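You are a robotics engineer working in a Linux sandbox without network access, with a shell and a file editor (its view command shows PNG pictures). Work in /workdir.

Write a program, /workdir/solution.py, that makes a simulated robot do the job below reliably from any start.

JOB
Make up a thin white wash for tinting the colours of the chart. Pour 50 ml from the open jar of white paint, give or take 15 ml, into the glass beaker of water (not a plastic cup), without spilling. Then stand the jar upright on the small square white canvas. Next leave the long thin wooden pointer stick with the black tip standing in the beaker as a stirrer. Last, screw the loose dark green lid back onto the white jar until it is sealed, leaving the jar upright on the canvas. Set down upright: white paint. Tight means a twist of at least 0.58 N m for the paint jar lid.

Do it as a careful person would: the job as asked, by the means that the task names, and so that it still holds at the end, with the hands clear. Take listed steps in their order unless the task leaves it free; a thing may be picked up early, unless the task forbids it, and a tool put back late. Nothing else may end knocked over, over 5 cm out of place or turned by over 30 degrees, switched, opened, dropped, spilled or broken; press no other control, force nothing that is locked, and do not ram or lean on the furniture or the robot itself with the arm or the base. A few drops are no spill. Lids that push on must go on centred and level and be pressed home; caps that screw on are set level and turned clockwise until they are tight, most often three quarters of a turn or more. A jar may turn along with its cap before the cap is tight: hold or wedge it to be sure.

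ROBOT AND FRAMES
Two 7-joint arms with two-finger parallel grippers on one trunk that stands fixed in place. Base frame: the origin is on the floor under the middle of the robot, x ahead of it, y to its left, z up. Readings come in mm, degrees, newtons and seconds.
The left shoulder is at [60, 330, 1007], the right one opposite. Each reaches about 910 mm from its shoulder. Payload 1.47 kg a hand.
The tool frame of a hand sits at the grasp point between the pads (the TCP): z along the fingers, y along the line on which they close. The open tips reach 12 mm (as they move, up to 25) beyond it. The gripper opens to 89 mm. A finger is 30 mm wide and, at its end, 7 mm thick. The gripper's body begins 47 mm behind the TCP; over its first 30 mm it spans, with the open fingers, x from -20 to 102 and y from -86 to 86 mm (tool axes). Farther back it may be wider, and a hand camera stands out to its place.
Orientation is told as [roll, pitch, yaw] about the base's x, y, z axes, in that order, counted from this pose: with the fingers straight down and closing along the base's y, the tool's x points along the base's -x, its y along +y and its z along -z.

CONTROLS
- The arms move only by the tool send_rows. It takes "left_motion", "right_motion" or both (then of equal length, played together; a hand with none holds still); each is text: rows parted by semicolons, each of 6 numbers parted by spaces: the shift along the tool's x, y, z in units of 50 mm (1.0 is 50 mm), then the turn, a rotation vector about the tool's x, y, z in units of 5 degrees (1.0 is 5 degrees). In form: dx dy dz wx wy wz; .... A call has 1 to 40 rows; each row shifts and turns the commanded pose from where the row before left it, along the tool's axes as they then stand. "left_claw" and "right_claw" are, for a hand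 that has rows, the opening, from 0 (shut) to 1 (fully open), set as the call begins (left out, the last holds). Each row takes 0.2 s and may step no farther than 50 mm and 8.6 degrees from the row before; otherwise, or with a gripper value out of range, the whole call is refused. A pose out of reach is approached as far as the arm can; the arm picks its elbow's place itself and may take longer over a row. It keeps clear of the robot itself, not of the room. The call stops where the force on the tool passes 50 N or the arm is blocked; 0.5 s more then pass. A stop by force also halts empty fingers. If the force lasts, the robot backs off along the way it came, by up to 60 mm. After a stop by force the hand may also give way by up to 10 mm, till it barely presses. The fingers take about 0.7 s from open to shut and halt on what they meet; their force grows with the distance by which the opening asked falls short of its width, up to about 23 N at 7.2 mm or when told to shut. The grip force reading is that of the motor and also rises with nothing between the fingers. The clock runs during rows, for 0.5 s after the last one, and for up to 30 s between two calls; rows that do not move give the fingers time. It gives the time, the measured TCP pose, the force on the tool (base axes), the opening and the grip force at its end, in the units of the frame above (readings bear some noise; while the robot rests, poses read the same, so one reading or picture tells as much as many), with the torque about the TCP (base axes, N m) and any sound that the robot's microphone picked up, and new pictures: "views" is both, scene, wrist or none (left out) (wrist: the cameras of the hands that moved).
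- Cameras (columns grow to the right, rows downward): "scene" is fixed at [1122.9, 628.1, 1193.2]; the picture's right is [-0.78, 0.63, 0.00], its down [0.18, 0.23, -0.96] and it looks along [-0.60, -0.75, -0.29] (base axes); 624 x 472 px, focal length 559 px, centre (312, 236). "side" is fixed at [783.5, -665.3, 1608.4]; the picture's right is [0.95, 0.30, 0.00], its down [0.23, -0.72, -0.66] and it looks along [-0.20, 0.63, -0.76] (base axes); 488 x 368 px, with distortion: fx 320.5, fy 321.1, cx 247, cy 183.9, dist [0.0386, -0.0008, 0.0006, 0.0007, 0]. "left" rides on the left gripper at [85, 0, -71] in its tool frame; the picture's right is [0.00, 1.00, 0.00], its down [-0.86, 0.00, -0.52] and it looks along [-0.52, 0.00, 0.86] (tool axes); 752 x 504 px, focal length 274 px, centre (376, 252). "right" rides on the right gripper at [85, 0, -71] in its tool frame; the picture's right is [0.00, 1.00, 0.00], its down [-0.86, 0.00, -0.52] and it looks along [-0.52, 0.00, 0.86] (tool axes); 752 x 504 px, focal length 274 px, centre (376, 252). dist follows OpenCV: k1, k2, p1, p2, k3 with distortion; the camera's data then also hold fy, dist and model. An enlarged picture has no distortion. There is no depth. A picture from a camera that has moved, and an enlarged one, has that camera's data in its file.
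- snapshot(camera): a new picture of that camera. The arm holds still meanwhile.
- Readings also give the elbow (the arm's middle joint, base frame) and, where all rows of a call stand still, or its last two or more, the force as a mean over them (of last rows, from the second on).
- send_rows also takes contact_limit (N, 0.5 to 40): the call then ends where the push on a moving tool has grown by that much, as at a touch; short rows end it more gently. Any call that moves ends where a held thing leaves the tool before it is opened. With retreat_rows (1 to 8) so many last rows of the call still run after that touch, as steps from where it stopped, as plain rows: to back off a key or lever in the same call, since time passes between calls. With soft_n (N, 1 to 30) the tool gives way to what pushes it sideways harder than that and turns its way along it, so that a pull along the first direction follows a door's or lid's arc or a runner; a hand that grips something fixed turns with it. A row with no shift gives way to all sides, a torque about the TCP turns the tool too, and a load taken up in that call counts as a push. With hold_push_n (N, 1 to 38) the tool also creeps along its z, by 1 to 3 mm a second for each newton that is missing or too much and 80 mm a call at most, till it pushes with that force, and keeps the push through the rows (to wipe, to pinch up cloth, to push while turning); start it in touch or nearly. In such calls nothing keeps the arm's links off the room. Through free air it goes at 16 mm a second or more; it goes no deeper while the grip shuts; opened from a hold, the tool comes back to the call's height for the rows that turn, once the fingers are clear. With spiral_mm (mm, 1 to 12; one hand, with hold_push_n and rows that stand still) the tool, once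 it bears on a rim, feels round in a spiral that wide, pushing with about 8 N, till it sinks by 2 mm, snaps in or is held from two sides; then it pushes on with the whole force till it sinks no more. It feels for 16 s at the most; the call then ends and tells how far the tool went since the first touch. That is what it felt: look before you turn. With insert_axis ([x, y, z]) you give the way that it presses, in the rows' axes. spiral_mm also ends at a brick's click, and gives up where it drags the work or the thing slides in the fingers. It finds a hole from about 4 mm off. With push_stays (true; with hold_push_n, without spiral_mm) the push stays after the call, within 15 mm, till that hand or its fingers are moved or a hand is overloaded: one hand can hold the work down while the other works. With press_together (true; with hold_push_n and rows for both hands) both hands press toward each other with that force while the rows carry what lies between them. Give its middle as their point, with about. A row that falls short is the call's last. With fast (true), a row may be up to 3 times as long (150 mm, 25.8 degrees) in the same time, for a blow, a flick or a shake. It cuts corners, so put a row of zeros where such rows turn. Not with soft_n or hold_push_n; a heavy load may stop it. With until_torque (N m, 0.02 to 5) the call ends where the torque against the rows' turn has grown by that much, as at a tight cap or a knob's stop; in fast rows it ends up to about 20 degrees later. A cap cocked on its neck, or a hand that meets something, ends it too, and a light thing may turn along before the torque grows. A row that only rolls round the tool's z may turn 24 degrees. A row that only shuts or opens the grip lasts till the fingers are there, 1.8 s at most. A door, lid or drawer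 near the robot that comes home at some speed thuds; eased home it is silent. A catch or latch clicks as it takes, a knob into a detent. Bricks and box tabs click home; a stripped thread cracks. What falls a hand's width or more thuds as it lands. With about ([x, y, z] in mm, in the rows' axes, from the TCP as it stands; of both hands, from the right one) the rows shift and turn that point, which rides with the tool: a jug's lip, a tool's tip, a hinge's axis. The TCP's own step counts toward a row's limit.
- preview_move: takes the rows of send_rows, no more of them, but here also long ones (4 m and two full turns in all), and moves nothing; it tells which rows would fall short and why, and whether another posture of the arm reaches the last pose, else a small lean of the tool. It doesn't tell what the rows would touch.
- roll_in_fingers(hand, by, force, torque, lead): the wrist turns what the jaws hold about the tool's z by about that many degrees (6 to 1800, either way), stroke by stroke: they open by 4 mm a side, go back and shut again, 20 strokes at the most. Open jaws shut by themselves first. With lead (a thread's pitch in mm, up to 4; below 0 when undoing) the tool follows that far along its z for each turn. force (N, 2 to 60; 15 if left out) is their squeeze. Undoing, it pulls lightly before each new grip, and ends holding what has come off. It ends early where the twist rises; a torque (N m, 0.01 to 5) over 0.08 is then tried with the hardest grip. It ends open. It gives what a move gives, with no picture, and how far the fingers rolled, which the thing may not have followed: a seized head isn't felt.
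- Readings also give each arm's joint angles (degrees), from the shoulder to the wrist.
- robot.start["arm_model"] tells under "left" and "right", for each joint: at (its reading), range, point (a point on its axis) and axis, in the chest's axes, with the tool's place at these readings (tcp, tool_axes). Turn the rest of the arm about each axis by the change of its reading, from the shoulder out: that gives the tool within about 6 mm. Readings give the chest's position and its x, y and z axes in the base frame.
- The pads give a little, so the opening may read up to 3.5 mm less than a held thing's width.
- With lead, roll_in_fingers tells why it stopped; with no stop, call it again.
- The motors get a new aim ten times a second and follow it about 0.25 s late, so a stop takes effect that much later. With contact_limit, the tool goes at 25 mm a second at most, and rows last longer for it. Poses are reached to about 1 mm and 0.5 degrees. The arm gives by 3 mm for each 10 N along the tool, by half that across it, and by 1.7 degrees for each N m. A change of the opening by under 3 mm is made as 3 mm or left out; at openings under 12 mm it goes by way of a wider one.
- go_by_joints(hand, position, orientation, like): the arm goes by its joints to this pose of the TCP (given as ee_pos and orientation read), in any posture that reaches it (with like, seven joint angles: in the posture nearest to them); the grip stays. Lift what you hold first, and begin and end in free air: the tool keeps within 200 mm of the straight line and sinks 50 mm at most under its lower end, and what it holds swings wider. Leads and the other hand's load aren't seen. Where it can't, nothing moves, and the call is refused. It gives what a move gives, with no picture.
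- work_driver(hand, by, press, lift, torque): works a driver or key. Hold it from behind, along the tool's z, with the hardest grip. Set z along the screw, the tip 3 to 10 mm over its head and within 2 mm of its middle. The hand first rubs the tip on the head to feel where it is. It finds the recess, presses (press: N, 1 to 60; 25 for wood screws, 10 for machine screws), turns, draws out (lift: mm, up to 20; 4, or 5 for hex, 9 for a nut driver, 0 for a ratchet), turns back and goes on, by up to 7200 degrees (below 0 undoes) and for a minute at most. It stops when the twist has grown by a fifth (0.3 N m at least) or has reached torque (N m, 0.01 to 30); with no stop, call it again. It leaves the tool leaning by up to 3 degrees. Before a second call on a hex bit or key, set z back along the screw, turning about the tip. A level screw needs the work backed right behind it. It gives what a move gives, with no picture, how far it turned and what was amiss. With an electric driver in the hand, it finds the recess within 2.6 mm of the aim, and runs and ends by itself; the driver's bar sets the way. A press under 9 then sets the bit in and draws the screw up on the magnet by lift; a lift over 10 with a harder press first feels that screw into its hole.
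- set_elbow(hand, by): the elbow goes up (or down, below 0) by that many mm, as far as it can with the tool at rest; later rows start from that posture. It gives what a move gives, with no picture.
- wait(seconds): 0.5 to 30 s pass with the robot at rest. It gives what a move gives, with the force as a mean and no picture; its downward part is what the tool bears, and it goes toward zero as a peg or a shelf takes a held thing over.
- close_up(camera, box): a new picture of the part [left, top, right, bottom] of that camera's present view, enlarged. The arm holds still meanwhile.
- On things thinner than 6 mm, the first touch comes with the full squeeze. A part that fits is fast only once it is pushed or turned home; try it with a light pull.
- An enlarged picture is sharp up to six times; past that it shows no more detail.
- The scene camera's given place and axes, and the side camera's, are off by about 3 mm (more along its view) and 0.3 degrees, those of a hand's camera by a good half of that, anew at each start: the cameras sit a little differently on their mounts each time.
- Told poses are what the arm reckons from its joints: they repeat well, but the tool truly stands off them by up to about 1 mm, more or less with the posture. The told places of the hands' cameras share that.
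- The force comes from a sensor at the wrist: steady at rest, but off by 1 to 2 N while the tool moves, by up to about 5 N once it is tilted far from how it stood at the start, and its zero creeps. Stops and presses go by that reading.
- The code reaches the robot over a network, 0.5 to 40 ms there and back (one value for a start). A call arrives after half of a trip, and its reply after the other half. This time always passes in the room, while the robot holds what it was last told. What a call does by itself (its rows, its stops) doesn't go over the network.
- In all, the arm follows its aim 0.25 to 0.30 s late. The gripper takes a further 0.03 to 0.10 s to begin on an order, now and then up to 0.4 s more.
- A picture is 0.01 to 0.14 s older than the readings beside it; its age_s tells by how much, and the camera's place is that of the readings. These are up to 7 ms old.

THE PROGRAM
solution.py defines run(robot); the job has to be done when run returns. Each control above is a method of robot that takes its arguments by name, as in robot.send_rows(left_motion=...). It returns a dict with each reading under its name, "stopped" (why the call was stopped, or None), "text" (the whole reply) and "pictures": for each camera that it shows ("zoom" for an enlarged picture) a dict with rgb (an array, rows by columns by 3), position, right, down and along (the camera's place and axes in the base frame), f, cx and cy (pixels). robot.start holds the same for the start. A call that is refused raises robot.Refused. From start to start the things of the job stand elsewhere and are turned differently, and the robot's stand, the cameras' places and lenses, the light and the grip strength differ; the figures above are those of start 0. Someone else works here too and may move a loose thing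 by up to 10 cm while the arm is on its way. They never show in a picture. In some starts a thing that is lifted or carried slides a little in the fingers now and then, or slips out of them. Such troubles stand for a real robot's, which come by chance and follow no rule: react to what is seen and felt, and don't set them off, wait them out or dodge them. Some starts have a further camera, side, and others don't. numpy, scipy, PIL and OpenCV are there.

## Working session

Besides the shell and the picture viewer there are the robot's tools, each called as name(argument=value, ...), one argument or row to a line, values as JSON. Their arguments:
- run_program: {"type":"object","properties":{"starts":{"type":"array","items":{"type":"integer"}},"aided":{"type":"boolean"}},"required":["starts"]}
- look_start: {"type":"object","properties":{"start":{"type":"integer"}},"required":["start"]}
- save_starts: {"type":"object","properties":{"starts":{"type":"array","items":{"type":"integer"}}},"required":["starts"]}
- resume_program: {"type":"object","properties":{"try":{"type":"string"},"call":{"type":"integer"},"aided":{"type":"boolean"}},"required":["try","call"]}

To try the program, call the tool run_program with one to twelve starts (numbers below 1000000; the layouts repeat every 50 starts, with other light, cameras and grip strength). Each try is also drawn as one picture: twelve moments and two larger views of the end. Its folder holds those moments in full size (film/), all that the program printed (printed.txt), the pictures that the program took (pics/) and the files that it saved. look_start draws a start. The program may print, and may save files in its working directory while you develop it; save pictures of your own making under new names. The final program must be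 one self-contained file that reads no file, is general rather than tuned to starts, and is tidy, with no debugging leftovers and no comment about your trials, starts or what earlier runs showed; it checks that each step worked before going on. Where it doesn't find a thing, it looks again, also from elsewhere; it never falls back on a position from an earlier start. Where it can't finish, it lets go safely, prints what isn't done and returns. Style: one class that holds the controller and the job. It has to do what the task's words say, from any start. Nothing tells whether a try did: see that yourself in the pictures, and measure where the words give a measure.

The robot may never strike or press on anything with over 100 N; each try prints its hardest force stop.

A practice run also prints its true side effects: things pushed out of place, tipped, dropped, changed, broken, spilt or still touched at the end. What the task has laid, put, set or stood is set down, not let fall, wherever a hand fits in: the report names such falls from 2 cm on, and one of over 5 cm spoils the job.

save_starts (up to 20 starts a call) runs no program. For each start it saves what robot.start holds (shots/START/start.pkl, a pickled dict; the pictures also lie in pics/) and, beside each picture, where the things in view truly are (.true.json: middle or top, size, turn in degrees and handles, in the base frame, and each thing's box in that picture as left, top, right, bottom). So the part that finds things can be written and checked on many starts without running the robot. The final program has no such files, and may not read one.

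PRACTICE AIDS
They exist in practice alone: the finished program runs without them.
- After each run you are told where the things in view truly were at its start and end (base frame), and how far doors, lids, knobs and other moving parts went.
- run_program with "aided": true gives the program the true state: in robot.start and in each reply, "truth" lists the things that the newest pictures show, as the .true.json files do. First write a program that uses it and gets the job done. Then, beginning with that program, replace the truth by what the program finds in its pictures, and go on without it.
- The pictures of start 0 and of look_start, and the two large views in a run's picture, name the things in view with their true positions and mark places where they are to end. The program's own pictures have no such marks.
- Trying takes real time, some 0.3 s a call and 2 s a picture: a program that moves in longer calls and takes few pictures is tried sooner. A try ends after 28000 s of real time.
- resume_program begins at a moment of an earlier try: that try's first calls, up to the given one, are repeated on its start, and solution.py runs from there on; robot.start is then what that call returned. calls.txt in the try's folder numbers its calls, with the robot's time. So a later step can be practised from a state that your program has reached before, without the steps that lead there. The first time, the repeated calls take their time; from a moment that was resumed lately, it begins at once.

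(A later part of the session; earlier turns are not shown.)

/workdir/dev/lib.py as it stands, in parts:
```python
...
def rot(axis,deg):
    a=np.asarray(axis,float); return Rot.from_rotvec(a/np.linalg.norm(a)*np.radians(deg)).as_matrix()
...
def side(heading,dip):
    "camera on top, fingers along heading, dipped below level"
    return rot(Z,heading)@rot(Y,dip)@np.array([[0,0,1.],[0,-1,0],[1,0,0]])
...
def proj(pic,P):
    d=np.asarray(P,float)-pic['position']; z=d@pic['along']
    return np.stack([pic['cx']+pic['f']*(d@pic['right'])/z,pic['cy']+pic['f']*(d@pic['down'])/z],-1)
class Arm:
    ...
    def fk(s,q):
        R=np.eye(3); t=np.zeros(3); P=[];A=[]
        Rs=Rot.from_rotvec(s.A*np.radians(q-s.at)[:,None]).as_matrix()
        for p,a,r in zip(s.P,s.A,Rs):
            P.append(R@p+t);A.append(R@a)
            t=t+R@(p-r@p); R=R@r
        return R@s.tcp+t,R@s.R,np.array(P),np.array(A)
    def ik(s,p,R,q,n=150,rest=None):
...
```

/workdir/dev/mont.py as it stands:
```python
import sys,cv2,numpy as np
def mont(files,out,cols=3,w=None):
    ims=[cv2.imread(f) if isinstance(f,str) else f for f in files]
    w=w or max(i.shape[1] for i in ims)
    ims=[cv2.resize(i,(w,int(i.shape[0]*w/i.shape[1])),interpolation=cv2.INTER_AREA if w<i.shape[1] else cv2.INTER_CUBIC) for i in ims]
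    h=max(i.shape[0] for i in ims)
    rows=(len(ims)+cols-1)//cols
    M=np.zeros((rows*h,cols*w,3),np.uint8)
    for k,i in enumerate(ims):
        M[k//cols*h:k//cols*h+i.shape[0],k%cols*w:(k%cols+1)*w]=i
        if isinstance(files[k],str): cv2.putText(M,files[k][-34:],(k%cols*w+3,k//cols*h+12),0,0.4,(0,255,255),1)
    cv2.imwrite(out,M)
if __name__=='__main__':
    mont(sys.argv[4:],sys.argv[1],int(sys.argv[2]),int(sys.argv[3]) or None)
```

```bash
cd /workdir; r=runs/004_start2; grep -v -E '^(left_|right_|chest)' $r/printed.txt | cut -c1-230; head -1 runs/004_start13/printed.txt; python3 dev/mont.py v/a.png 3 620 $r/{ovL,ovR,st,st1,st2,st3,st4,st5,ld,ld2,ld3,ld4}.png
```

```text
clock 09:23:50
ik [ 12. -41.   1. 153. -20.  25.  28.] 3.515571301265078e-13 1.9916784639449378e-14
joints left [ 470  250 1080] [11.0, -41.3, 2.0, 153.0, -18.7, 25.4, 26.9] None 4.2
ik [ 17. -39.   1. 151. -27.  27.  37.] 1.1368683772161603e-13 1.4169727074313496e-14
joints right [ 470 -220 1080] [17.3, -39.0, 0.5, 150.9, -27.6, 27.2, 37.6] None 8.4
ik [ 55.  33.   0. 114.  74. -51. -35.] 3.694822225952521e-13 5.530964169514401e-14
joints right [570.6   0.  933.7] [54.9, 32.9, 0.2, 114.5, 73.2, -51.2, -34.2] None 11.4
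move right [570.6   0.  873.7] err [ 0.8 -0.3  0.4] 0.45 j [54.6, 41.7, -0.1, 114.1, 67.3, -54.3, -24.6] F [-0.2, 0.1, -1.8] [0.01, -0.28, -0.03] w 88.8 t 12.3
    white paint jar {'centre': [670.0, 0.0, 824.0], 'yaw': -90.0, 'tilt': 0, 'foot_top_z': [761.0, 888.0]} real 24
    mini canvas {'centre': [705.0, -213.0, 768.0], 'yaw': 80.0, 'tilt': 0, 'foot_top_z': [760.0, 776.0]} real 24
    paint jar lid {'centre': [540.0, -100.0, 771.0], 'yaw': -90.0, 'tilt': 0, 'foot_top_z': [760.0, 781.0]} real 24
    brush water pot {'centre': [738.0, 331.0, 809.0], 'yaw': 61.0, 'tilt': 0, 'foot_top_z': [761.0, 856.0]} real 24
    pointer stick {'centre': [606.0, 144.0, 765.0], 'yaw': 8.0, 'tilt': 0, 'foot_top_z': [761.0, 768.0]} real 24
move right [570.6   0.  873.7] err [-0.2 -0.1 -0.8] 0.4 j [54.5, 41.5, 0.0, 114.9, 66.4, -54.3, -24.0] F [-0.2, 0.1, -2.4] [0.02, -0.35, -0.03] w 88.8 t 13.1
move right [662.   0. 833.] err [-0.1 -0.4  0.4] 0.29 j [49.5, 54.8, -4.1, 96.1, 63.3, -46.1, -26.4] F [-0.3, 0.0, -1.9] [0.02, -0.3, -0.01] w 88.8 t 14.7
weigh empty 16.2 [-0.33, -0.08, -2.11] [0.03, -0.31, -0.01]
grip right 73.6 27.9 [-0.5, 0.2, -2.1]
t: 17.9
right joints allow a turn about the tool's z of: [280.0, -350.0]
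move right [662.   0. 863.] err [ 0.4 -0.3 -0.7] 0.23 j [50.0, 50.8, -4.5, 97.0, 66.1, -44.6, -30.4] F [-0.2, -0.3, -4.9] [0.04, -0.29, 0.02] w 73.6 t 19.2
weigh full 20.7 [-0.29, -0.13, -4.91] [0.02, -0.31, -0.01]
    white paint jar {'centre': [671.0, -1.0, 854.0], 'yaw': -90.0, 'tilt': 0, 'foot_top_z': [791.0, 917.0]} real 53
    mini canvas {'centre': [705.0, -213.0, 768.0], 'yaw': 80.0, 'tilt': 0, 'foot_top_z': [760.0, 776.0]} real 53
move right [662.   0. 918.] err [-0.2  0.2 -0.2] 0.23 j [51.0, 44.0, -5.1, 96.7, 73.5, -42.3, -40.2] F [-0.4, -0.3, -5.0] [0.05, -0.28, 0.01] w 73.6 t 22.2
move right [ 697. -213.  918.] err [ 0.2 -0.2  0.6] 0.32 j [22.1, 30.7, -3.9, 126.0, 23.9, -43.7, -8.1] F [-0.2, 0.1, -5.0] [0.02, -0.31, -0.03] w 73.6 t 25.4
    white paint jar {'centre': [706.0, -214.0, 910.0], 'yaw': -90.0, 'tilt': 0, 'foot_top_z': [847.0, 974.0]} real 67
    mini canvas {'centre': [705.0, -213.0, 768.0], 'yaw': 80.0, 'tilt': 0, 'foot_top_z': [760.0, 776.0]} real 67
move right [ 697. -213.  858.] err [-0.2 -0.7 -0.2] 0.11 j [20.5, 40.4, -2.8, 123.5, 20.9, -50.3, -4.3] F [-0.1, -0.1, -4.9] [0.03, -0.28, -0.03] w 73.6 t 27.0
STOP stopped in row 8 (right hand): the force on the tool changed by as much as was asked; the commanded pose now lies on the row's line, as far along as the tool got
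move right [ 697. -213.  841.] err [0.3 0.4 6.3] 0.15 j [20.5, 42.3, -2.8, 122.6, 20.8, -51.2, -4.0] F [-0.6, 0.1, -2.1] [-0.03, -0.25, -0.01] w 73.6 t 29.2
t: 29.2
right joints allow a turn about the tool's z of: [290.0, -310.0]
stopped in row 8 (right hand): the force on the tool changed by as much as was asked; the commanded pose now lies on the row's line, as far along as the tool got
grip right 88.8 0.1 [-0.5, 0.0, -1.7]
move right [ 606.  -212.6  888.2] err [-0.7 -0.3  0. ] 0.08 j [23.8, 27.1, -0.8, 143.3, 25.1, -57.1, -4.2] F [-0.2, -0.1, -2.0] [0.02, -0.31, -0.01] w 88.8 t 31.4
    white paint jar {'centre': [706.0, -213.0, 839.0], 'yaw': -90.0, 'tilt': 0, 'foot_top_z': [776.0, 902.0]} real 82
    mini canvas {'centre': [705.0, -213.0, 768.0], 'yaw': 80.0, 'tilt': 0, 'foot_top_z': [760.0, 776.0]} real 82
move right [ 605.3 -212.9  968.2] err [-0.4 -0.1  0. ] 0.51 j [26.6, 11.3, -1.6, 144.6, 33.4, -44.2, -13.9] F [-0.1, -0.2, -2.2] [0.03, -0.31, -0.01] w 88.8 t 32.4
ik [  21.   18.    0.  106.    0.   56. -151.] 1.2710574864626038e-13 4.461339635132029e-15
joints left [568.4 138.7 898. ] [20.7, 17.8, 0.0, 106.0, -0.1, 56.2, -151.3] None 36.7
    pointer stick {'centre': [606.0, 144.0, 765.0], 'yaw': 8.0, 'tilt': 0, 'foot_top_z': [761.0, 768.0]} real 93
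move left [568.4 138.7 803. ] err [ 0.  -0.1  0.9] 0.14 j [19.7, 26.2, 0.9, 110.5, -0.3, 43.4, -151.2] F [0.9, 0.5, -0.1] [-0.08, 0.14, 0.0] w 30.8 t 37.9
STOP stopped in row 11 (left hand): the force on the tool changed by as much as was asked; the commanded pose now lies on the row's line, as far along as the tool got
move left [568.4 138.7 778. ] err [-0.5  0.2  8.1] 0.28 j [19.5, 28.0, 1.2, 111.0, -0.5, 41.0, -151.1] F [-0.4, 0.3, 0.6] [-0.02, -0.03, -0.01] w 30.8 t 40.6
move left [567.9 138.9 789.6] err [-0.2  0.  -0.5] 0.32 j [19.8, 27.5, 0.9, 111.3, -1.0, 40.9, -150.6] F [-0.4, 0.1, 0.1] [-0.02, -0.05, 0.0] w 30.8 t 41.4
grip left 6.8 27.8 [-0.3, 0.0, 0.3]
move left [568.4 138.7 838. ] err [ 0.2 -0.3  0.1] 0.28 j [19.2, 22.9, 1.6, 109.1, -1.0, 48.3, -150.7] F [-0.3, 0.2, 0.5] [-0.03, -0.04, 0.0] w 6.8 t 43.9
    pointer stick {'centre': [607.0, 145.0, 814.0], 'yaw': 8.0, 'tilt': 1, 'foot_top_z': [809.0, 819.0]} real 119
move left [ 520.  200. 1000.] err [-0.5  0.6  0.5] 0.14 j [14.9, 0.3, 0.8, 111.1, -0.1, 68.6, -156.2] F [0.0, 0.0, -0.2] [0.0, 0.0, 0.0] w 6.8 t 45.7
move left [ 520.  200. 1000.] err [ 0.2 -1.  -0.2] 19.5 j [-37.1, 94.2, 130.3, 103.5, -84.1, 130.1, -175.5] F [0.3, 0.0, -0.2] [0.01, 0.06, 0.0] w 6.8 t 50.0
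move left [ 520.  200. 1000.] err [ 0.3  0.1 -0.2] 117.1 j [-31.6, 99.9, 136.7, 103.4, -90.2, 137.5, -175.5] F [0.0, 0.1, -0.6] [-0.01, 0.0, -0.01] w 6.8 t 50.8
move left [ 677.1  331.  1068.8] err [-156.8 -130.9  -68.8] 129.43 j [-31.7, 99.9, 136.7, 103.4, -90.1, 137.4, -175.5] F [-0.1, 0.1, -0.3] [-0.01, 0.0, 0.0] w 6.8 t 51.5
move left [ 762.2  331.  1056.6] err [-241.9 -130.9  -56.6] 131.13 j [-31.7, 99.9, 136.7, 103.4, -90.1, 137.4, -175.5] F [0.0, 0.4, -0.2] [-0.06, 0.01, 0.0] w 6.8 t 52.3
    pointer stick {'centre': [537.0, 166.0, 975.0], 'yaw': -63.0, 'tilt': 1, 'foot_top_z': [968.0, 981.0]} real 142
    brush water pot {'centre': [738.0, 331.0, 809.0], 'yaw': 61.0, 'tilt': 0, 'foot_top_z': [761.0, 856.0]} real 142
move left [755.1 331.  940.8] err [-234.8 -130.9   59.2] 129.43 j [-31.7, 99.9, 136.7, 103.4, -90.1, 137.4, -175.5] F [0.0, 0.1, 0.0] [-0.01, 0.01, 0.0] w 6.8 t 53.1
move left [776.2 331.  931.7] err [-255.9 -130.9   68.3] 126.9 j [-31.7, 99.9, 136.7, 103.4, -90.1, 137.4, -175.5] F [-0.1, 0.1, -0.3] [-0.02, 0.0, -0.01] w 6.8 t 54.6
move left [776.2 331.  921.7] err [-303.9  -88.3  -11.4] 119.3 j [-38.8, 108.7, 127.5, 117.3, -92.0, 144.9, -175.3] F [-0.5, 0.4, 0.0] [-0.06, -0.06, -0.01] w 6.8 t 80.3
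    pointer stick {'centre': [485.0, 215.0, 876.0], 'yaw': -66.0, 'tilt': 15, 'foot_top_z': [839.0, 914.0]} real 208
    brush water pot {'centre': [738.0, 331.0, 809.0], 'yaw': 61.0, 'tilt': 0, 'foot_top_z': [761.0, 856.0]} real 208
grip left 36.0 0.1 [-0.2, 0.4, 0.1]
move left [ 479.4  220.1 1007.5] err [ 1.2  0.1 -0.4] 0.5 j [-31.7, 92.5, 132.2, 102.7, -81.8, 145.2, -173.8] F [0.1, 0.6, -0.6] [-0.07, 0.01, 0.01] w 36.0 t 82.8
    pointer stick {'centre': [481.0, 226.0, 774.0], 'yaw': -66.0, 'tilt': 10, 'foot_top_z': [761.0, 787.0]} real 216
    brush water pot {'centre': [738.0, 331.0, 809.0], 'yaw': 61.0, 'tilt': 0, 'foot_top_z': [761.0, 856.0]} real 216
ik [ 26.  12.   0. 101.  -0.  67.  26.] 1.6077746776921858e-13 7.689187791510536e-15
joints right [ 540. -100.  973.] [29.2, 11.8, -4.0, 101.3, 1.0, 67.0, 25.1] None 85.8
move right [ 540. -100.  883.] err [ 0.3 -0.7  0.3] 0.5 j [16.5, 17.1, 9.9, 109.7, -3.9, 53.6, -62.1] F [-0.1, -0.3, 0.0] [0.03, 0.0, 0.0] w 88.8 t 89.0
    paint jar lid {'centre': [540.0, -100.0, 771.0], 'yaw': -90.0, 'tilt': 0, 'foot_top_z': [760.0, 781.0]} real 228
move right [ 540. -100.  833.] err [ 0.5 -0.1 -0.1] 0.37 j [16.5, 21.7, 9.6, 112.4, -4.5, 46.3, -61.1] F [-0.2, 0.1, 0.4] [-0.03, -0.02, 0.0] w 88.8 t 90.0
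move right [ 540. -100.  783.] err [-0.3  0.5  0.4] 0.3 j [17.3, 27.0, 8.9, 113.7, -6.7, 39.8, -59.9] F [0.0, -0.1, -0.1] [0.01, 0.0, 0.01] w 88.8 t 91.5
grip right 68.0 28.3 [-0.2, -0.1, 0.0]
move right [ 540. -100.  948.] err [-0.2 -0.8 -0.7] 0.28 j [15.2, 12.8, 11.2, 104.6, -2.6, 62.7, -62.9] F [-0.3, -0.3, -0.5] [0.03, -0.03, 0.01] w 68.0 t 94.7
    paint jar lid {'centre': [539.0, -101.0, 935.0], 'yaw': -90.0, 'tilt': 0, 'foot_top_z': [924.0, 946.0]} real 241
    white paint jar {'centre': [706.0, -213.0, 839.0], 'yaw': -90.0, 'tilt': 0, 'foot_top_z': [776.0, 902.0]} real 241
move right [ 706. -213.  940.] err [-0.1 -1.2  0.8] 0.54 j [0.7, 40.5, 15.6, 64.9, -10.5, 75.4, -144.4] F [-0.4, -0.1, -0.4] [0.0, -0.05, 0.0] w 68.0 t 97.7
    paint jar lid {'centre': [706.0, -214.0, 928.0], 'yaw': -21.0, 'tilt': 0, 'foot_top_z': [917.0, 939.0]} real 249
    white paint jar {'centre': [706.0, -213.0, 839.0], 'yaw': -90.0, 'tilt': 0, 'foot_top_z': [776.0, 902.0]} real 249
move right [ 706. -213.  930.] err [0.2 0.7 0.2] 0.55 j [0.9, 41.9, 15.7, 64.2, -10.6, 75.7, -144.8] F [-0.1, -0.2, -0.2] [0.02, -0.01, 0.01] w 68.0 t 98.9
STOP stopped in row 15 (right hand): the force on the tool changed by as much as was asked; the commanded pose now lies on the row's line, as far along as the tool got
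move right [ 706. -213.  900.] err [-0.1  0.5  9.4] 0.28 j [0.5, 41.6, 15.7, 68.3, -11.1, 71.3, -144.3] F [-0.4, -0.2, 0.7] [0.04, -0.02, 0.01] w 68.0 t 102.4
    paint jar lid {'centre': [706.0, -213.0, 897.0], 'yaw': -20.0, 'tilt': 0, 'foot_top_z': [886.0, 908.0]} real 262
    white paint jar {'centre': [706.0, -212.0, 838.0], 'yaw': -90.0, 'tilt': 0, 'foot_top_z': [775.0, 901.0]} real 262
    mini canvas {'centre': [705.0, -213.0, 768.0], 'yaw': 80.0, 'tilt': 0, 'foot_top_z': [760.0, 776.0]} real 262
0 None [[706.3, -212.1, 908.9], [0.2, -0.4, -50.1], [-1.4, -0.2, 9.7], [-0.04, 0.25, 0.06], [3.6, 41.1, 10.6, 68.5, -7.6, 70.7, -115.7], 68.0] 104.0 ["right joints allow a turn about the tool's z of: [310.0, -70.0]"]
    paint jar lid {'centre': [706.0, -212.0, 896.0], 'yaw': -50.0, 'tilt': 0, 'foot_top_z': [885.0, 907.0]} real 268
    white paint jar {'centre': [706.0, -212.0, 838.0], 'yaw': -92.0, 'tilt': 0, 'foot_top_z': [775.0, 901.0]} real 268
    mini canvas {'centre': [705.0, -213.0, 768.0], 'yaw': 80.0, 'tilt': 0, 'foot_top_z': [760.0, 776.0]} real 268
1 None [[706.7, -212.5, 908.6], [0.3, -0.2, -80.1], [-0.9, 0.6, 8.9], [-0.12, 0.25, 0.04], [6.7, 40.9, 5.7, 68.4, -4.1, 70.6, -87.5], 68.0] 105.5 ["right joints allow a turn about the tool's z of: [280.0, -100.0]"]
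    paint jar lid {'centre': [706.0, -213.0, 896.0], 'yaw': -80.0, 'tilt': 0, 'foot_top_z': [885.0, 907.0]} real 274
    white paint jar {'centre': [706.0, -213.0, 838.0], 'yaw': -93.0, 'tilt': 0, 'foot_top_z': [775.0, 901.0]} real 274
    mini canvas {'centre': [705.0, -213.0, 768.0], 'yaw': 80.0, 'tilt': 0, 'foot_top_z': [760.0, 776.0]} real 274
2 None [[706.7, -212.6, 908.3], [0.4, -0.1, -110.2], [0.0, -0.2, 9.2], [-0.06, 0.32, 0.06], [10.0, 40.9, 0.6, 68.3, -0.7, 70.5, -59.2], 68.0] 107.1 ["right joints allow a turn about the tool's z of: [250.0, -130.0]"]
    paint jar lid {'centre': [706.0, -213.0, 895.0], 'yaw': -110.0, 'tilt': 0, 'foot_top_z': [884.0, 906.0]} real 280
    white paint jar {'centre': [707.0, -213.0, 838.0], 'yaw': -93.0, 'tilt': 0, 'foot_top_z': [775.0, 901.0]} real 280
    mini canvas {'centre': [705.0, -213.0, 768.0], 'yaw': 80.0, 'tilt': 0, 'foot_top_z': [760.0, 776.0]} real 280
3 None [[709.5, -211.9, 905.2], [0.4, 1.2, -140.2], [-8.7, -2.9, 31.5], [0.15, 0.29, 0.08], [12.9, 40.9, -4.2, 69.2, 3.2, 68.8, -31.2], 68.0] 108.8 ["right joints allow a turn about the tool's z of: [220.0, -160.0]"]
    paint jar lid {'centre': [708.0, -213.0, 895.0], 'yaw': -140.0, 'tilt': 0, 'foot_top_z': [884.0, 906.0]} real 286
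    white paint jar {'centre': [708.0, -213.0, 838.0], 'yaw': -94.0, 'tilt': 0, 'foot_top_z': [775.0, 901.0]} real 286
    mini canvas {'centre': [705.0, -213.0, 768.0], 'yaw': 80.0, 'tilt': 0, 'foot_top_z': [759.0, 776.0]} real 286
4 None [[711.8, -211.9, 899.1], [0.1, 1.8, -170.2], [-5.8, -1.3, 31.7], [-0.01, 0.03, 0.06], [16.4, 41.4, -9.4, 70.0, 6.7, 67.4, -3.0], 68.0] 110.3 ["right joints allow a turn about the tool's z of: [190.0, -190.0]"]
    paint jar lid {'centre': [709.0, -212.0, 895.0], 'yaw': -170.0, 'tilt': 0, 'foot_top_z': [884.0, 906.0]} real 291
    white paint jar {'centre': [709.0, -212.0, 838.0], 'yaw': -94.0, 'tilt': 0, 'foot_top_z': [775.0, 901.0]} real 291
    mini canvas {'centre': [706.0, -213.0, 768.0], 'yaw': 80.0, 'tilt': 0, 'foot_top_z': [759.0, 776.0]} real 291
5 None [[714.0, -214.2, 895.3], [-0.1, 2.1, 160.6], [1.1, -2.8, 32.4], [-0.45, 0.17, 0.34], [19.8, 42.5, -14.8, 69.5, 9.8, 67.4, 24.7], 68.0] 111.8 ["right joints allow a turn about the tool's z of: [160.0, -220.0]"]
    paint jar lid {'centre': [711.0, -213.0, 892.0], 'yaw': 161.0, 'tilt': 0, 'foot_top_z': [881.0, 903.0]} real 298
    white paint jar {'centre': [711.0, -213.0, 836.0], 'yaw': -113.0, 'tilt': 0, 'foot_top_z': [773.0, 899.0]} real 298
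    mini canvas {'centre': [705.0, -213.0, 766.0], 'yaw': 80.0, 'tilt': 0, 'foot_top_z': [758.0, 774.0]} real 298
6 None [[714.3, -218.5, 895.3], [-0.5, 1.9, 130.1], [1.9, -5.8, 35.9], [-0.75, 0.62, 0.3], [22.8, 43.5, -20.2, 68.8, 13.4, 68.6, 53.1], 68.0] 113.4 ["right joints allow a turn about the tool's z of: [130.0, -250.0]"]
    paint jar lid {'centre': [712.0, -217.0, 892.0], 'yaw': 131.0, 'tilt': 0, 'foot_top_z': [881.0, 903.0]} real 304
    white paint jar {'centre': [713.0, -216.0, 836.0], 'yaw': -143.0, 'tilt': 0, 'foot_top_z': [772.0, 899.0]} real 304
    mini canvas {'centre': [705.0, -213.0, 766.0], 'yaw': 79.0, 'tilt': 0, 'foot_top_z': [758.0, 774.0]} real 304
7 None [[711.9, -219.3, 894.9], [-0.6, 1.0, 100.4], [-3.0, -7.7, 38.1], [-0.37, 1.07, 0.41], [25.5, 44.6, -25.1, 68.1, 17.4, 70.3, 80.8], 68.0] 115.0 ["right joints allow a turn about the tool's z of: [100.0, -280.0]"]
    paint jar lid {'centre': [711.0, -216.0, 892.0], 'yaw': 101.0, 'tilt': 0, 'foot_top_z': [881.0, 903.0]} real 310
    white paint jar {'centre': [711.0, -217.0, 836.0], 'yaw': -173.0, 'tilt': 0, 'foot_top_z': [772.0, 899.0]} real 310
    mini canvas {'centre': [705.0, -213.0, 766.0], 'yaw': 79.0, 'tilt': 0, 'foot_top_z': [758.0, 774.0]} real 310
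8 None [[710.4, -215.5, 895.0], [-0.7, -0.5, 70.5], [-3.7, -4.2, 35.6], [0.18, 0.87, 0.37], [28.1, 45.3, -29.5, 68.5, 21.9, 70.8, 108.6], 68.0] 116.5 ["right joints allow a turn about the tool's z of: [70.0, -310.0]"]
    paint jar lid {'centre': [711.0, -213.0, 892.0], 'yaw': 71.0, 'tilt': 0, 'foot_top_z': [881.0, 903.0]} real 316
    white paint jar {'centre': [712.0, -213.0, 836.0], 'yaw': 157.0, 'tilt': 0, 'foot_top_z': [772.0, 899.0]} real 316
    mini canvas {'centre': [706.0, -213.0, 766.0], 'yaw': 79.0, 'tilt': 0, 'foot_top_z': [758.0, 774.0]} real 316
9 None [[711.9, -212.1, 895.1], [-0.5, -1.5, 40.9], [-4.1, -1.5, 36.1], [0.3, 0.44, 0.46], [31.1, 46.3, -34.3, 68.8, 26.0, 70.7, 136.6], 68.0] 118.1 ["right joints allow a turn about the tool's z of: [40.0, -340.0]"]
    paint jar lid {'centre': [714.0, -210.0, 892.0], 'yaw': 41.0, 'tilt': 0, 'foot_top_z': [881.0, 903.0]} real 322
    white paint jar {'centre': [714.0, -210.0, 836.0], 'yaw': 127.0, 'tilt': 0, 'foot_top_z': [772.0, 899.0]} real 322
    mini canvas {'centre': [706.0, -213.0, 766.0], 'yaw': 79.0, 'tilt': 0, 'foot_top_z': [758.0, 774.0]} real 322
10 None [[713.7, -212.6, 894.8], [-0.3, -2.1, 10.9], [-0.2, -0.8, 34.5], [-0.04, -0.05, 0.44], [34.2, 47.6, -39.3, 69.2, 29.6, 70.8, 164.9], 67.6] 119.6 ["right joints allow a turn about the tool's z of: [10.0, -360.0]"]
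    paint jar lid {'centre': [717.0, -212.0, 892.0], 'yaw': 11.0, 'tilt': 0, 'foot_top_z': [881.0, 903.0]} real 328
    white paint jar {'centre': [717.0, -212.0, 836.0], 'yaw': 97.0, 'tilt': 0, 'foot_top_z': [773.0, 899.0]} real 328
    mini canvas {'centre': [706.0, -212.0, 766.0], 'yaw': 79.0, 'tilt': 0, 'foot_top_z': [758.0, 774.0]} real 328
clock 09:23:50
```

View /workdir/v/a.png

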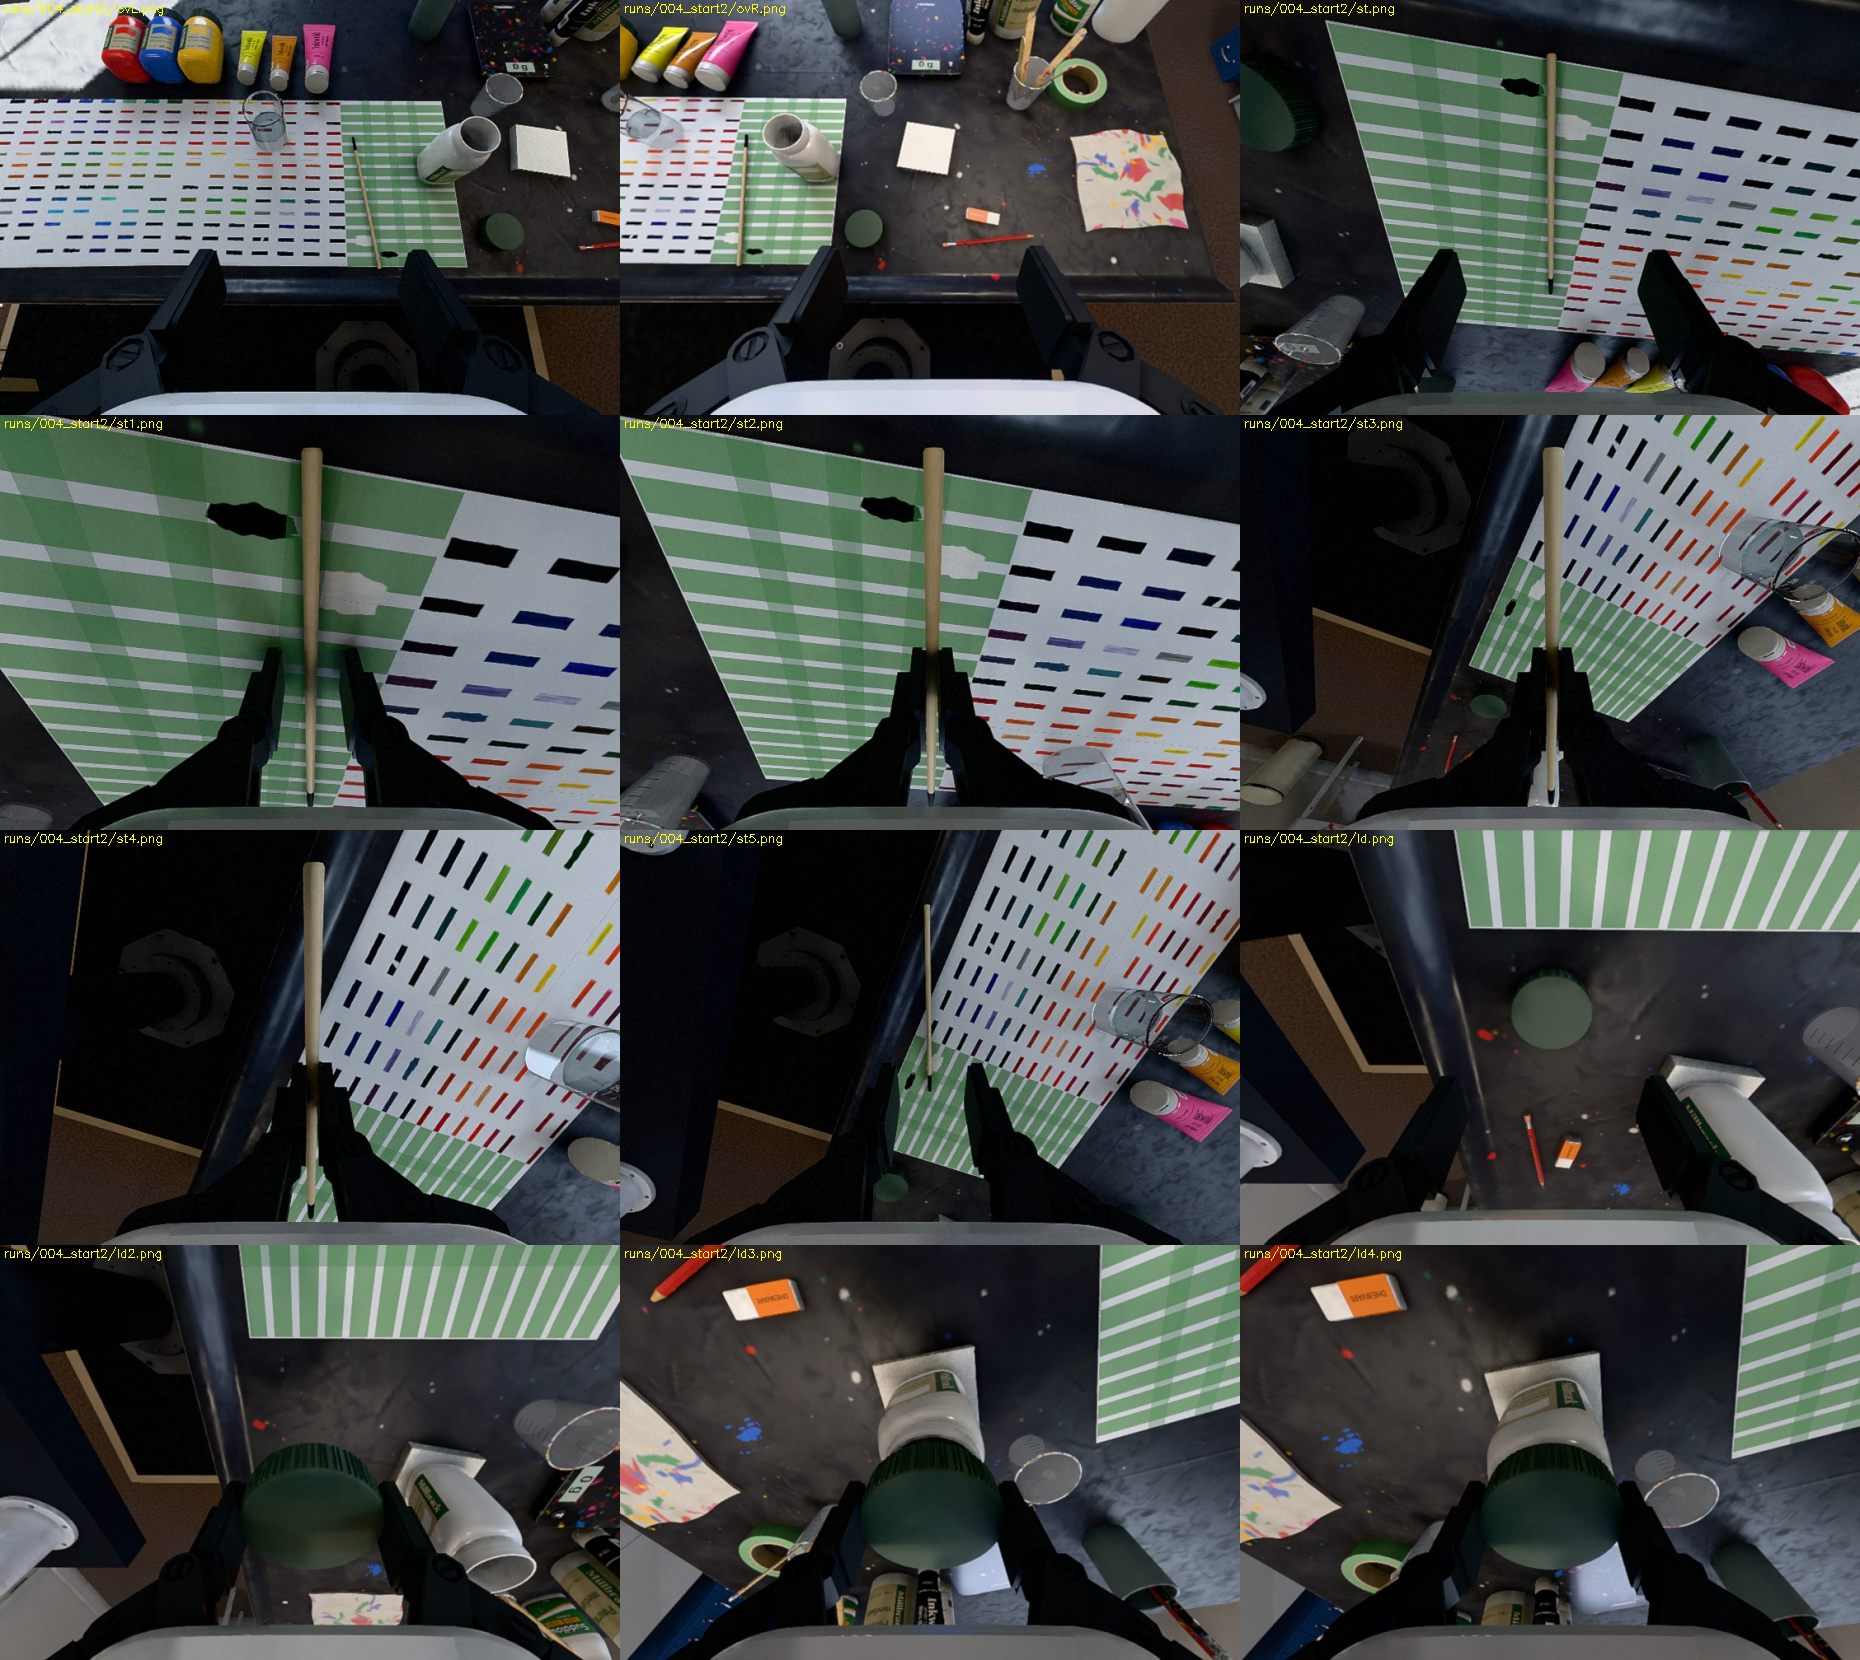

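```bash
cd /workdir/dev; cat > m1.py <<'E'
from lib import *
from mont import mont
from scipy.optimize import least_squares
def sample(pic,P):
    uv=proj(pic,P).astype(np.float32)-0.5
    return cv2.remap(pic['rgb'],uv[...,0],uv[...,1],cv2.INTER_LINEAR)
def ray(pic,u,v): return pic['along']+pic['right']*(u-pic['cx'])/pic['f']+pic['down']*(v-pic['cy'])/pic['f']
pic=pickle.load(open('../runs/002_start3/scbk.pkl','rb')); c=np.array([678,354.])
def onwall(pic,c,r,u,v):
    d=ray(pic,u,v); o=pic['position'][:2]-c; a=d[:2]@d[:2]; b=o@d[:2]; t=(-b-np.sqrt(b*b-a*(o@o-r*r)))/a
    return pic['position']+t*d
for n,(u,v) in dict(m50=(1150,422.5),m100=(1155,373.5),m150=(1160,323),m200=(1165,272),m250=(1170,221),water=(1160,338),foot=(1145,471),rim=(1175,156)).items():
    print(n,onwall(pic,c,34,u-752,v).round(1))
d=(np.r_[c,805]-pic['position'])@pic['along']; print('width',(1274-1012)*d/pic['f'],(1266-1020)*d/pic['f'])
pic=pickle.load(open('../runs/002_start3/scjar.pkl','rb')); c=np.array([620,-50.])
im=pic['rgb'][...,::-1].copy()
a=np.linspace(0,2*np.pi,200)
def sq(hx,hy,n): return np.c_[hx*np.sign(np.cos(a))*abs(np.cos(a))**(2/n),hy*np.sign(np.sin(a))*abs(np.sin(a))**(2/n)]
off=np.array([386,61])-proj(pic,[620,-50,887.5]); print(off)
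for z,s in ((887.5,sq(30.4,30.4,2)),(867,sq(30.4,30.4,2)),(851,sq(36,37,4)),(770,sq(36,37,4))):
    uv=proj(pic,np.c_[s+c,np.full(200,z)])+off
    for p in uv[::2]: cv2.circle(im,tuple(int(x) for x in p),1,(0,0,255),-1)
p2=pickle.load(open('../runs/003_start1/held.pkl','rb'))
im2=(255*(p2['rgb'][...,::-1]/255.)**0.5).astype(np.uint8)
st=pickle.load(open('../shots/8/start.pkl','rb'))['pictures']['scene']['rgb'][0:130,130:330,::-1]
mont([im,im2,cv2.resize(st,None,fx=3.7,fy=3.7,interpolation=cv2.INTER_CUBIC)],'../v/a.png',3,660)
E
python3 m1.py; grep -E "weigh" ../runs/004_start13/printed.txt
```

```text
m50 [709.6 366.5 750.8]
m100 [709.9 365.8 769.1]
m150 [710.2 365.  787.8]
m200 [710.4 364.2 806.4]
m250 [710.7 363.5 824.7]
water [709.6 366.6 781.8]
foot [709.3 367.2 732.5]
rim [711.1 361.6 848. ]
width 88.96320613069838 83.53033858073206
[76.04617017  0.22976456]
weigh empty 15.6 [-0.51, 0.06, 0.04] [-0.01, -0.02, -0.01]
weigh full 19.9 [-0.15, 0.47, -2.57] [-0.03, 0.01, -0.08]
```

View /workdir/v/a.png

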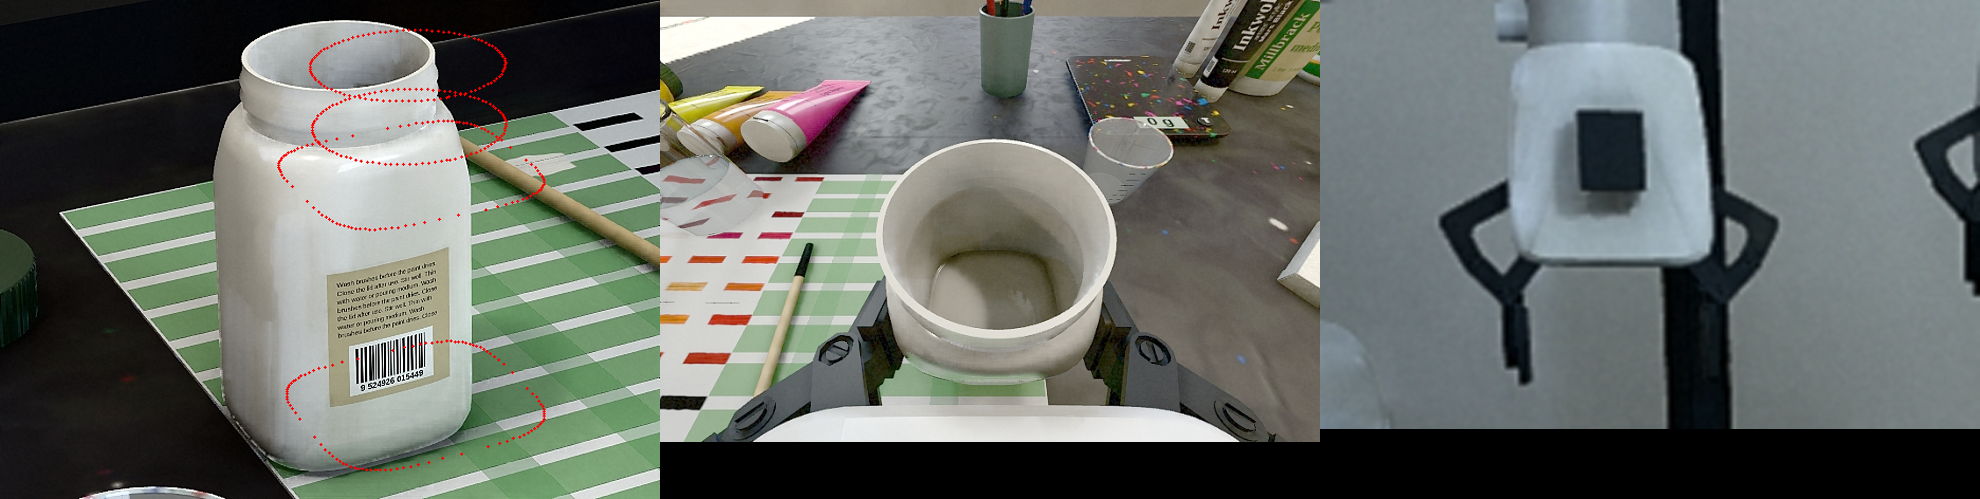

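```bash
cd /workdir/dev; sed -i 's/onwall(pic,c,34,u-752,v)/onwall(pic,c,34,(u-752)*624\/752,v*624\/752)/; s/off=np.array(\[386,61\])/off=np.array([386,61])*624\/752/; s/^mont.*/mont([im],"..\/v\/a.png",1,900)/' m1.py; python3 m1.py
```

```text
m50 [705.8 334.5 782.6]
m100 [705.8 334.4 797.2]
m150 [705.7 334.3 812. ]
m200 [705.6 334.2 826.9]
m250 [705.5 334.  841.6]
water [705.9 334.6 807.6]
foot [705.9 334.5 768.1]
rim [705.2 333.6 860.1]
width 88.96320613069838 83.53033858073206
[ 10.34404251 -10.15321416]
```

View /workdir/v/a.png

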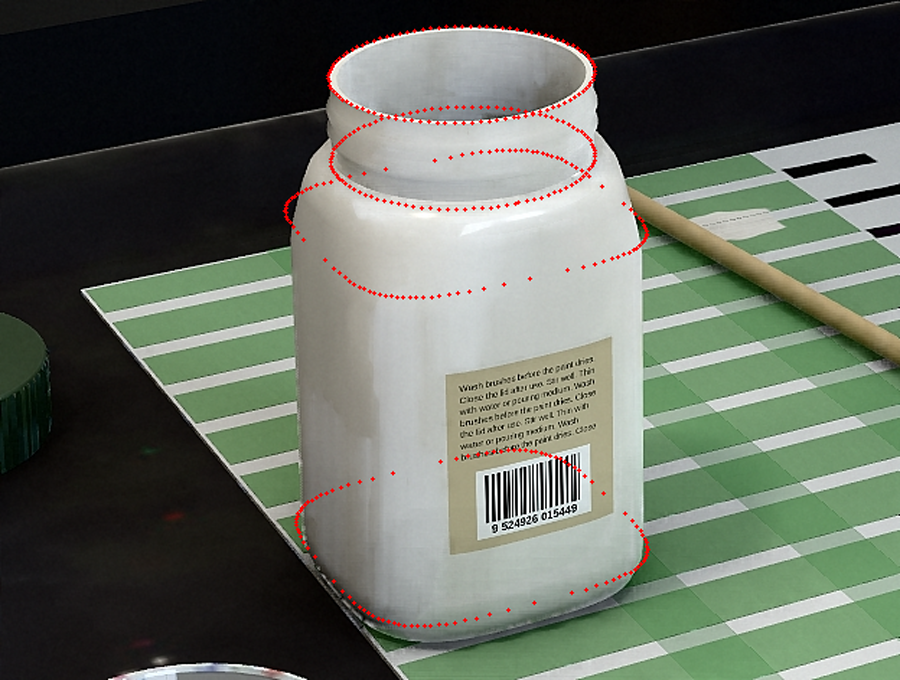

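```bash
cd /workdir/dev; cat > g1.py <<'E'
from lib import *
np.set_printoptions(suppress=True,linewidth=200,precision=0)
a=np.linspace(0,2*np.pi,120)
def sq(h,n): return np.c_[h*np.sign(np.cos(a))*abs(np.cos(a))**(2/n),h*np.sign(np.sin(a))*abs(np.sin(a))**(2/n)]
def sec(z):
    k=np.clip((z-88)/18,0,1); k=1-np.sqrt(1-k*k)
    return 36.5+(30.4-36.5)*k,3.5-1.5*k
jar=np.vstack([np.c_[sq(*sec(z)),np.full(120,z)] for z in np.arange(0,127,2.)])
def hand(gh,dip=24):
    P=[]
    for z in np.arange(18,-100,-2.):
        y=np.interp(-z,[-18,-10,25,35,68,100],[46,53,55,64,84,60])
        for x in (-15,0,15):
            for s in(-1,1): P.append((x,s*y,z))
    for z in np.arange(-47,-150,-5.):
        for x in(-1,1):
            for y in(-52,0,52): P.append((x*np.interp(-z,[47,77,120],[20,25,40]),y,z))
    for x,z in((103,-60),(67,-82),(115,-80)):
        for y in(-21,21): P.append((x,y,z))
    return np.array(P)@side(0,dip).T+[-8,0,gh]
g=np.stack(np.meshgrid(np.arange(-36,36.1,1),np.arange(-36,36.1,1),np.arange(2.5,126.5,1),indexing='ij'),-1).reshape(-1,3)
h,n=sec(g[:,2]); g=g[(abs(g[:,0]/(h-1.9))**n+abs(g[:,1]/(h-1.9))**n)<1]; print('cap',len(g)/1000)
for az in (-90,-45):
    nn=rot(Z,az)@X; ax=np.cross(Z,nn); lip=nn*30.4+[0,0,126.5]
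    print('az',az,'V',[(th,int((((g-(lip-nn*1.9))@rot(ax,th).T)[:,2]<0).sum()/1000)) for th in range(30,100,5)])
    for gh in(55,70):
      P=np.vstack([jar,hand(gh)])-lip
      for off in(5,12):
        o=[]
        for th in range(0,100,10):
            Q=P@rot(ax,th).T-nn*off
            m=np.hypot(Q[:,0],Q[:,1])<46
            o.append(-Q[m,2].min())
        print(' gh',gh,'off',off,np.array(o))
st=pickle.load(open('../shots/0/start.pkl','rb')); L=Arm(st,'left')
for hd,az in((-25,-45),(-40,-45),(0,-90),(-15,-70)):
  for bk in ([678,354],[840,371],[772,138],[850,100],[840,450]):
    q=np.array([0,30,0,100,0,-30,0.]); out=[]
    for th in (0,30,60,90):
        nn=rot(Z,hd+az)@X; ax=np.cross(Z,nn); Q=rot(ax,th); lip=nn*30.4+[0,0,126.5-60]+rot(Z,hd)@[8,0,0]
        p=np.r_[bk,856+np.interp(th,[0,60,90],[130,40,20])]-nn*8-Q@lip
        q,e,r=L.ik(p,Q@side(hd,24),q); out.append((int(e),int(q[3]),int(q[4]),int(q[5]),int(L.fk(q)[2][4][2])))
    print(hd,az,bk,out)
E
python3 g1.py
```

```text
cap 496.288
az -90 V [(30, 450), (35, 436), (40, 420), (45, 401), (50, 378), (55, 349), (60, 312), (65, 263), (70, 210), (75, 160), (80, 112), (85, 67), (90, 27), (95, 2)]
 gh 55 off 5 [126. 126. 121.  89.  83.  64.  53.  21.  13.   6.]
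 gh 55 off 12 [126. 126. 110.  89.  72.  57.  27.  18.  12.   6.]
 gh 70 off 5 [126. 126. 121.  81.  71.  56.  50.  45.  41.  27.]
 gh 70 off 12 [126. 126. 110.  76.  71.  56.  47.  43.  12.   6.]
az -45 V [(30, 450), (35, 437), (40, 421), (45, 402), (50, 378), (55, 350), (60, 312), (65, 264), (70, 209), (75, 154), (80, 104), (85, 62), (90, 30), (95, 9)]
 gh 55 off 5 [126. 127. 123.  95.  66.  49.  37.  27.  19.  12.]
 gh 55 off 12 [126. 127. 123.  83.  59.  43.  33.  25.  18.  11.]
 gh 70 off 5 [126. 127. 123.  95.  66.  49.  37.  27.  19.  12.]
 gh 70 off 12 [126. 127. 123.  83.  59.  43.  33.  25.  18.  11.]
-25 -45 [678, 354] [(0, 118, -68, -51, 958), (0, 120, -80, -24, 1036), (0, 123, -72, 5, 1072), (0, 118, -76, 38, 1094)]
-25 -45 [840, 371] [(0, 50, -98, -43, 1004), (0, 25, -137, -45, 1109), (52, 32, -88, -57, 1124), (34, 42, -88, -61, 1105)]
-25 -45 [772, 138] [(0, 109, -34, -37, 954), (0, 110, -31, -9, 1020), (0, 99, -56, 26, 1074), (0, 81, -58, 59, 1088)]
-25 -45 [850, 100] [(0, 82, -45, -26, 962), (0, 87, -31, 2, 1020), (0, 73, -44, 34, 1065), (0, 36, -51, 71, 1073)]
-25 -45 [840, 450] [(11, 25, -92, -54, 960), (12, 25, -92, -55, 1065), (21, 25, -92, -55, 1114), (34, 25, -91, -59, 1100)]
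-40 -45 [678, 354] [(0, 94, -92, -59, 971), (0, 97, -109, -37, 1052), (0, 94, -167, -18, 1129), (0, 94, -174, -19, 1115)]
-40 -45 [840, 371] [(35, 25, -92, -59, 1008), (32, 25, -91, -57, 1072), (24, 25, -92, -54, 1109), (22, 25, -92, -55, 1108)]
-40 -45 [772, 138] [(0, 85, -76, -42, 974), (0, 71, -135, -25, 1097), (0, 51, -174, -37, 1128), (39, 32, -90, -70, 1109)]
-40 -45 [850, 100] [(0, 83, -14, -2, 972), (0, 79, 42, 10, 1033), (0, 74, -33, 22, 1048), (0, 57, -55, 50, 1069)]
-40 -45 [840, 450] [(56, 25, -91, -60, 1003), (51, 25, -91, -57, 1060), (38, 25, -92, -53, 1097), (25, 25, -92, -51, 1107)]
0 -90 [678, 354] [(0, 135, -13, -47, 950), (0, 133, 8, -55, 914), (0, 127, 20, -68, 864), (0, 121, 25, -81, 830)]
0 -90 [840, 371] [(0, 94, -21, -28, 952), (0, 92, 13, -34, 915), (0, 84, 27, -46, 867), (0, 75, 29, -57, 833)]
0 -90 [772, 138] [(0, 105, 35, -35, 954), (0, 97, 54, -44, 923), (0, 86, 59, -57, 874), (0, 76, 56, -68, 840)]
0 -90 [850, 100] [(0, 70, 65, -25, 977), (0, 49, 85, -36, 959), (5, 25, 92, -44, 908), (19, 25, 93, -47, 873)]
0 -90 [840, 450] [(0, 83, -46, -27, 962), (0, 88, -3, -31, 914), (0, 82, 15, -43, 865), (0, 74, 19, -55, 831)]
-15 -70 [678, 354] [(0, 126, -48, -48, 954), (0, 133, -21, -38, 960), (0, 133, 19, -43, 941), (0, 126, 42, -57, 915)]
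-15 -70 [840, 371] [(0, 72, -75, -33, 981), (0, 89, -41, -20, 970), (0, 90, 35, -24, 947), (0, 76, 60, -39, 931)]
-15 -70 [772, 138] [(0, 111, -7, -35, 950), (0, 108, 36, -29, 964), (0, 89, 76, -39, 963), (0, 69, 85, -55, 943)]
-15 -70 [850, 100] [(0, 87, -5, -24, 950), (0, 81, 53, -12, 967), (0, 85, -15, 0, 987), (0, 72, -95, 48, 1021)]
-15 -70 [840, 450] [(0, 87, -28, -4, 962), (0, 80, -59, -11, 969), (0, 89, 12, -21, 942), (0, 78, 47, -36, 925)]
```

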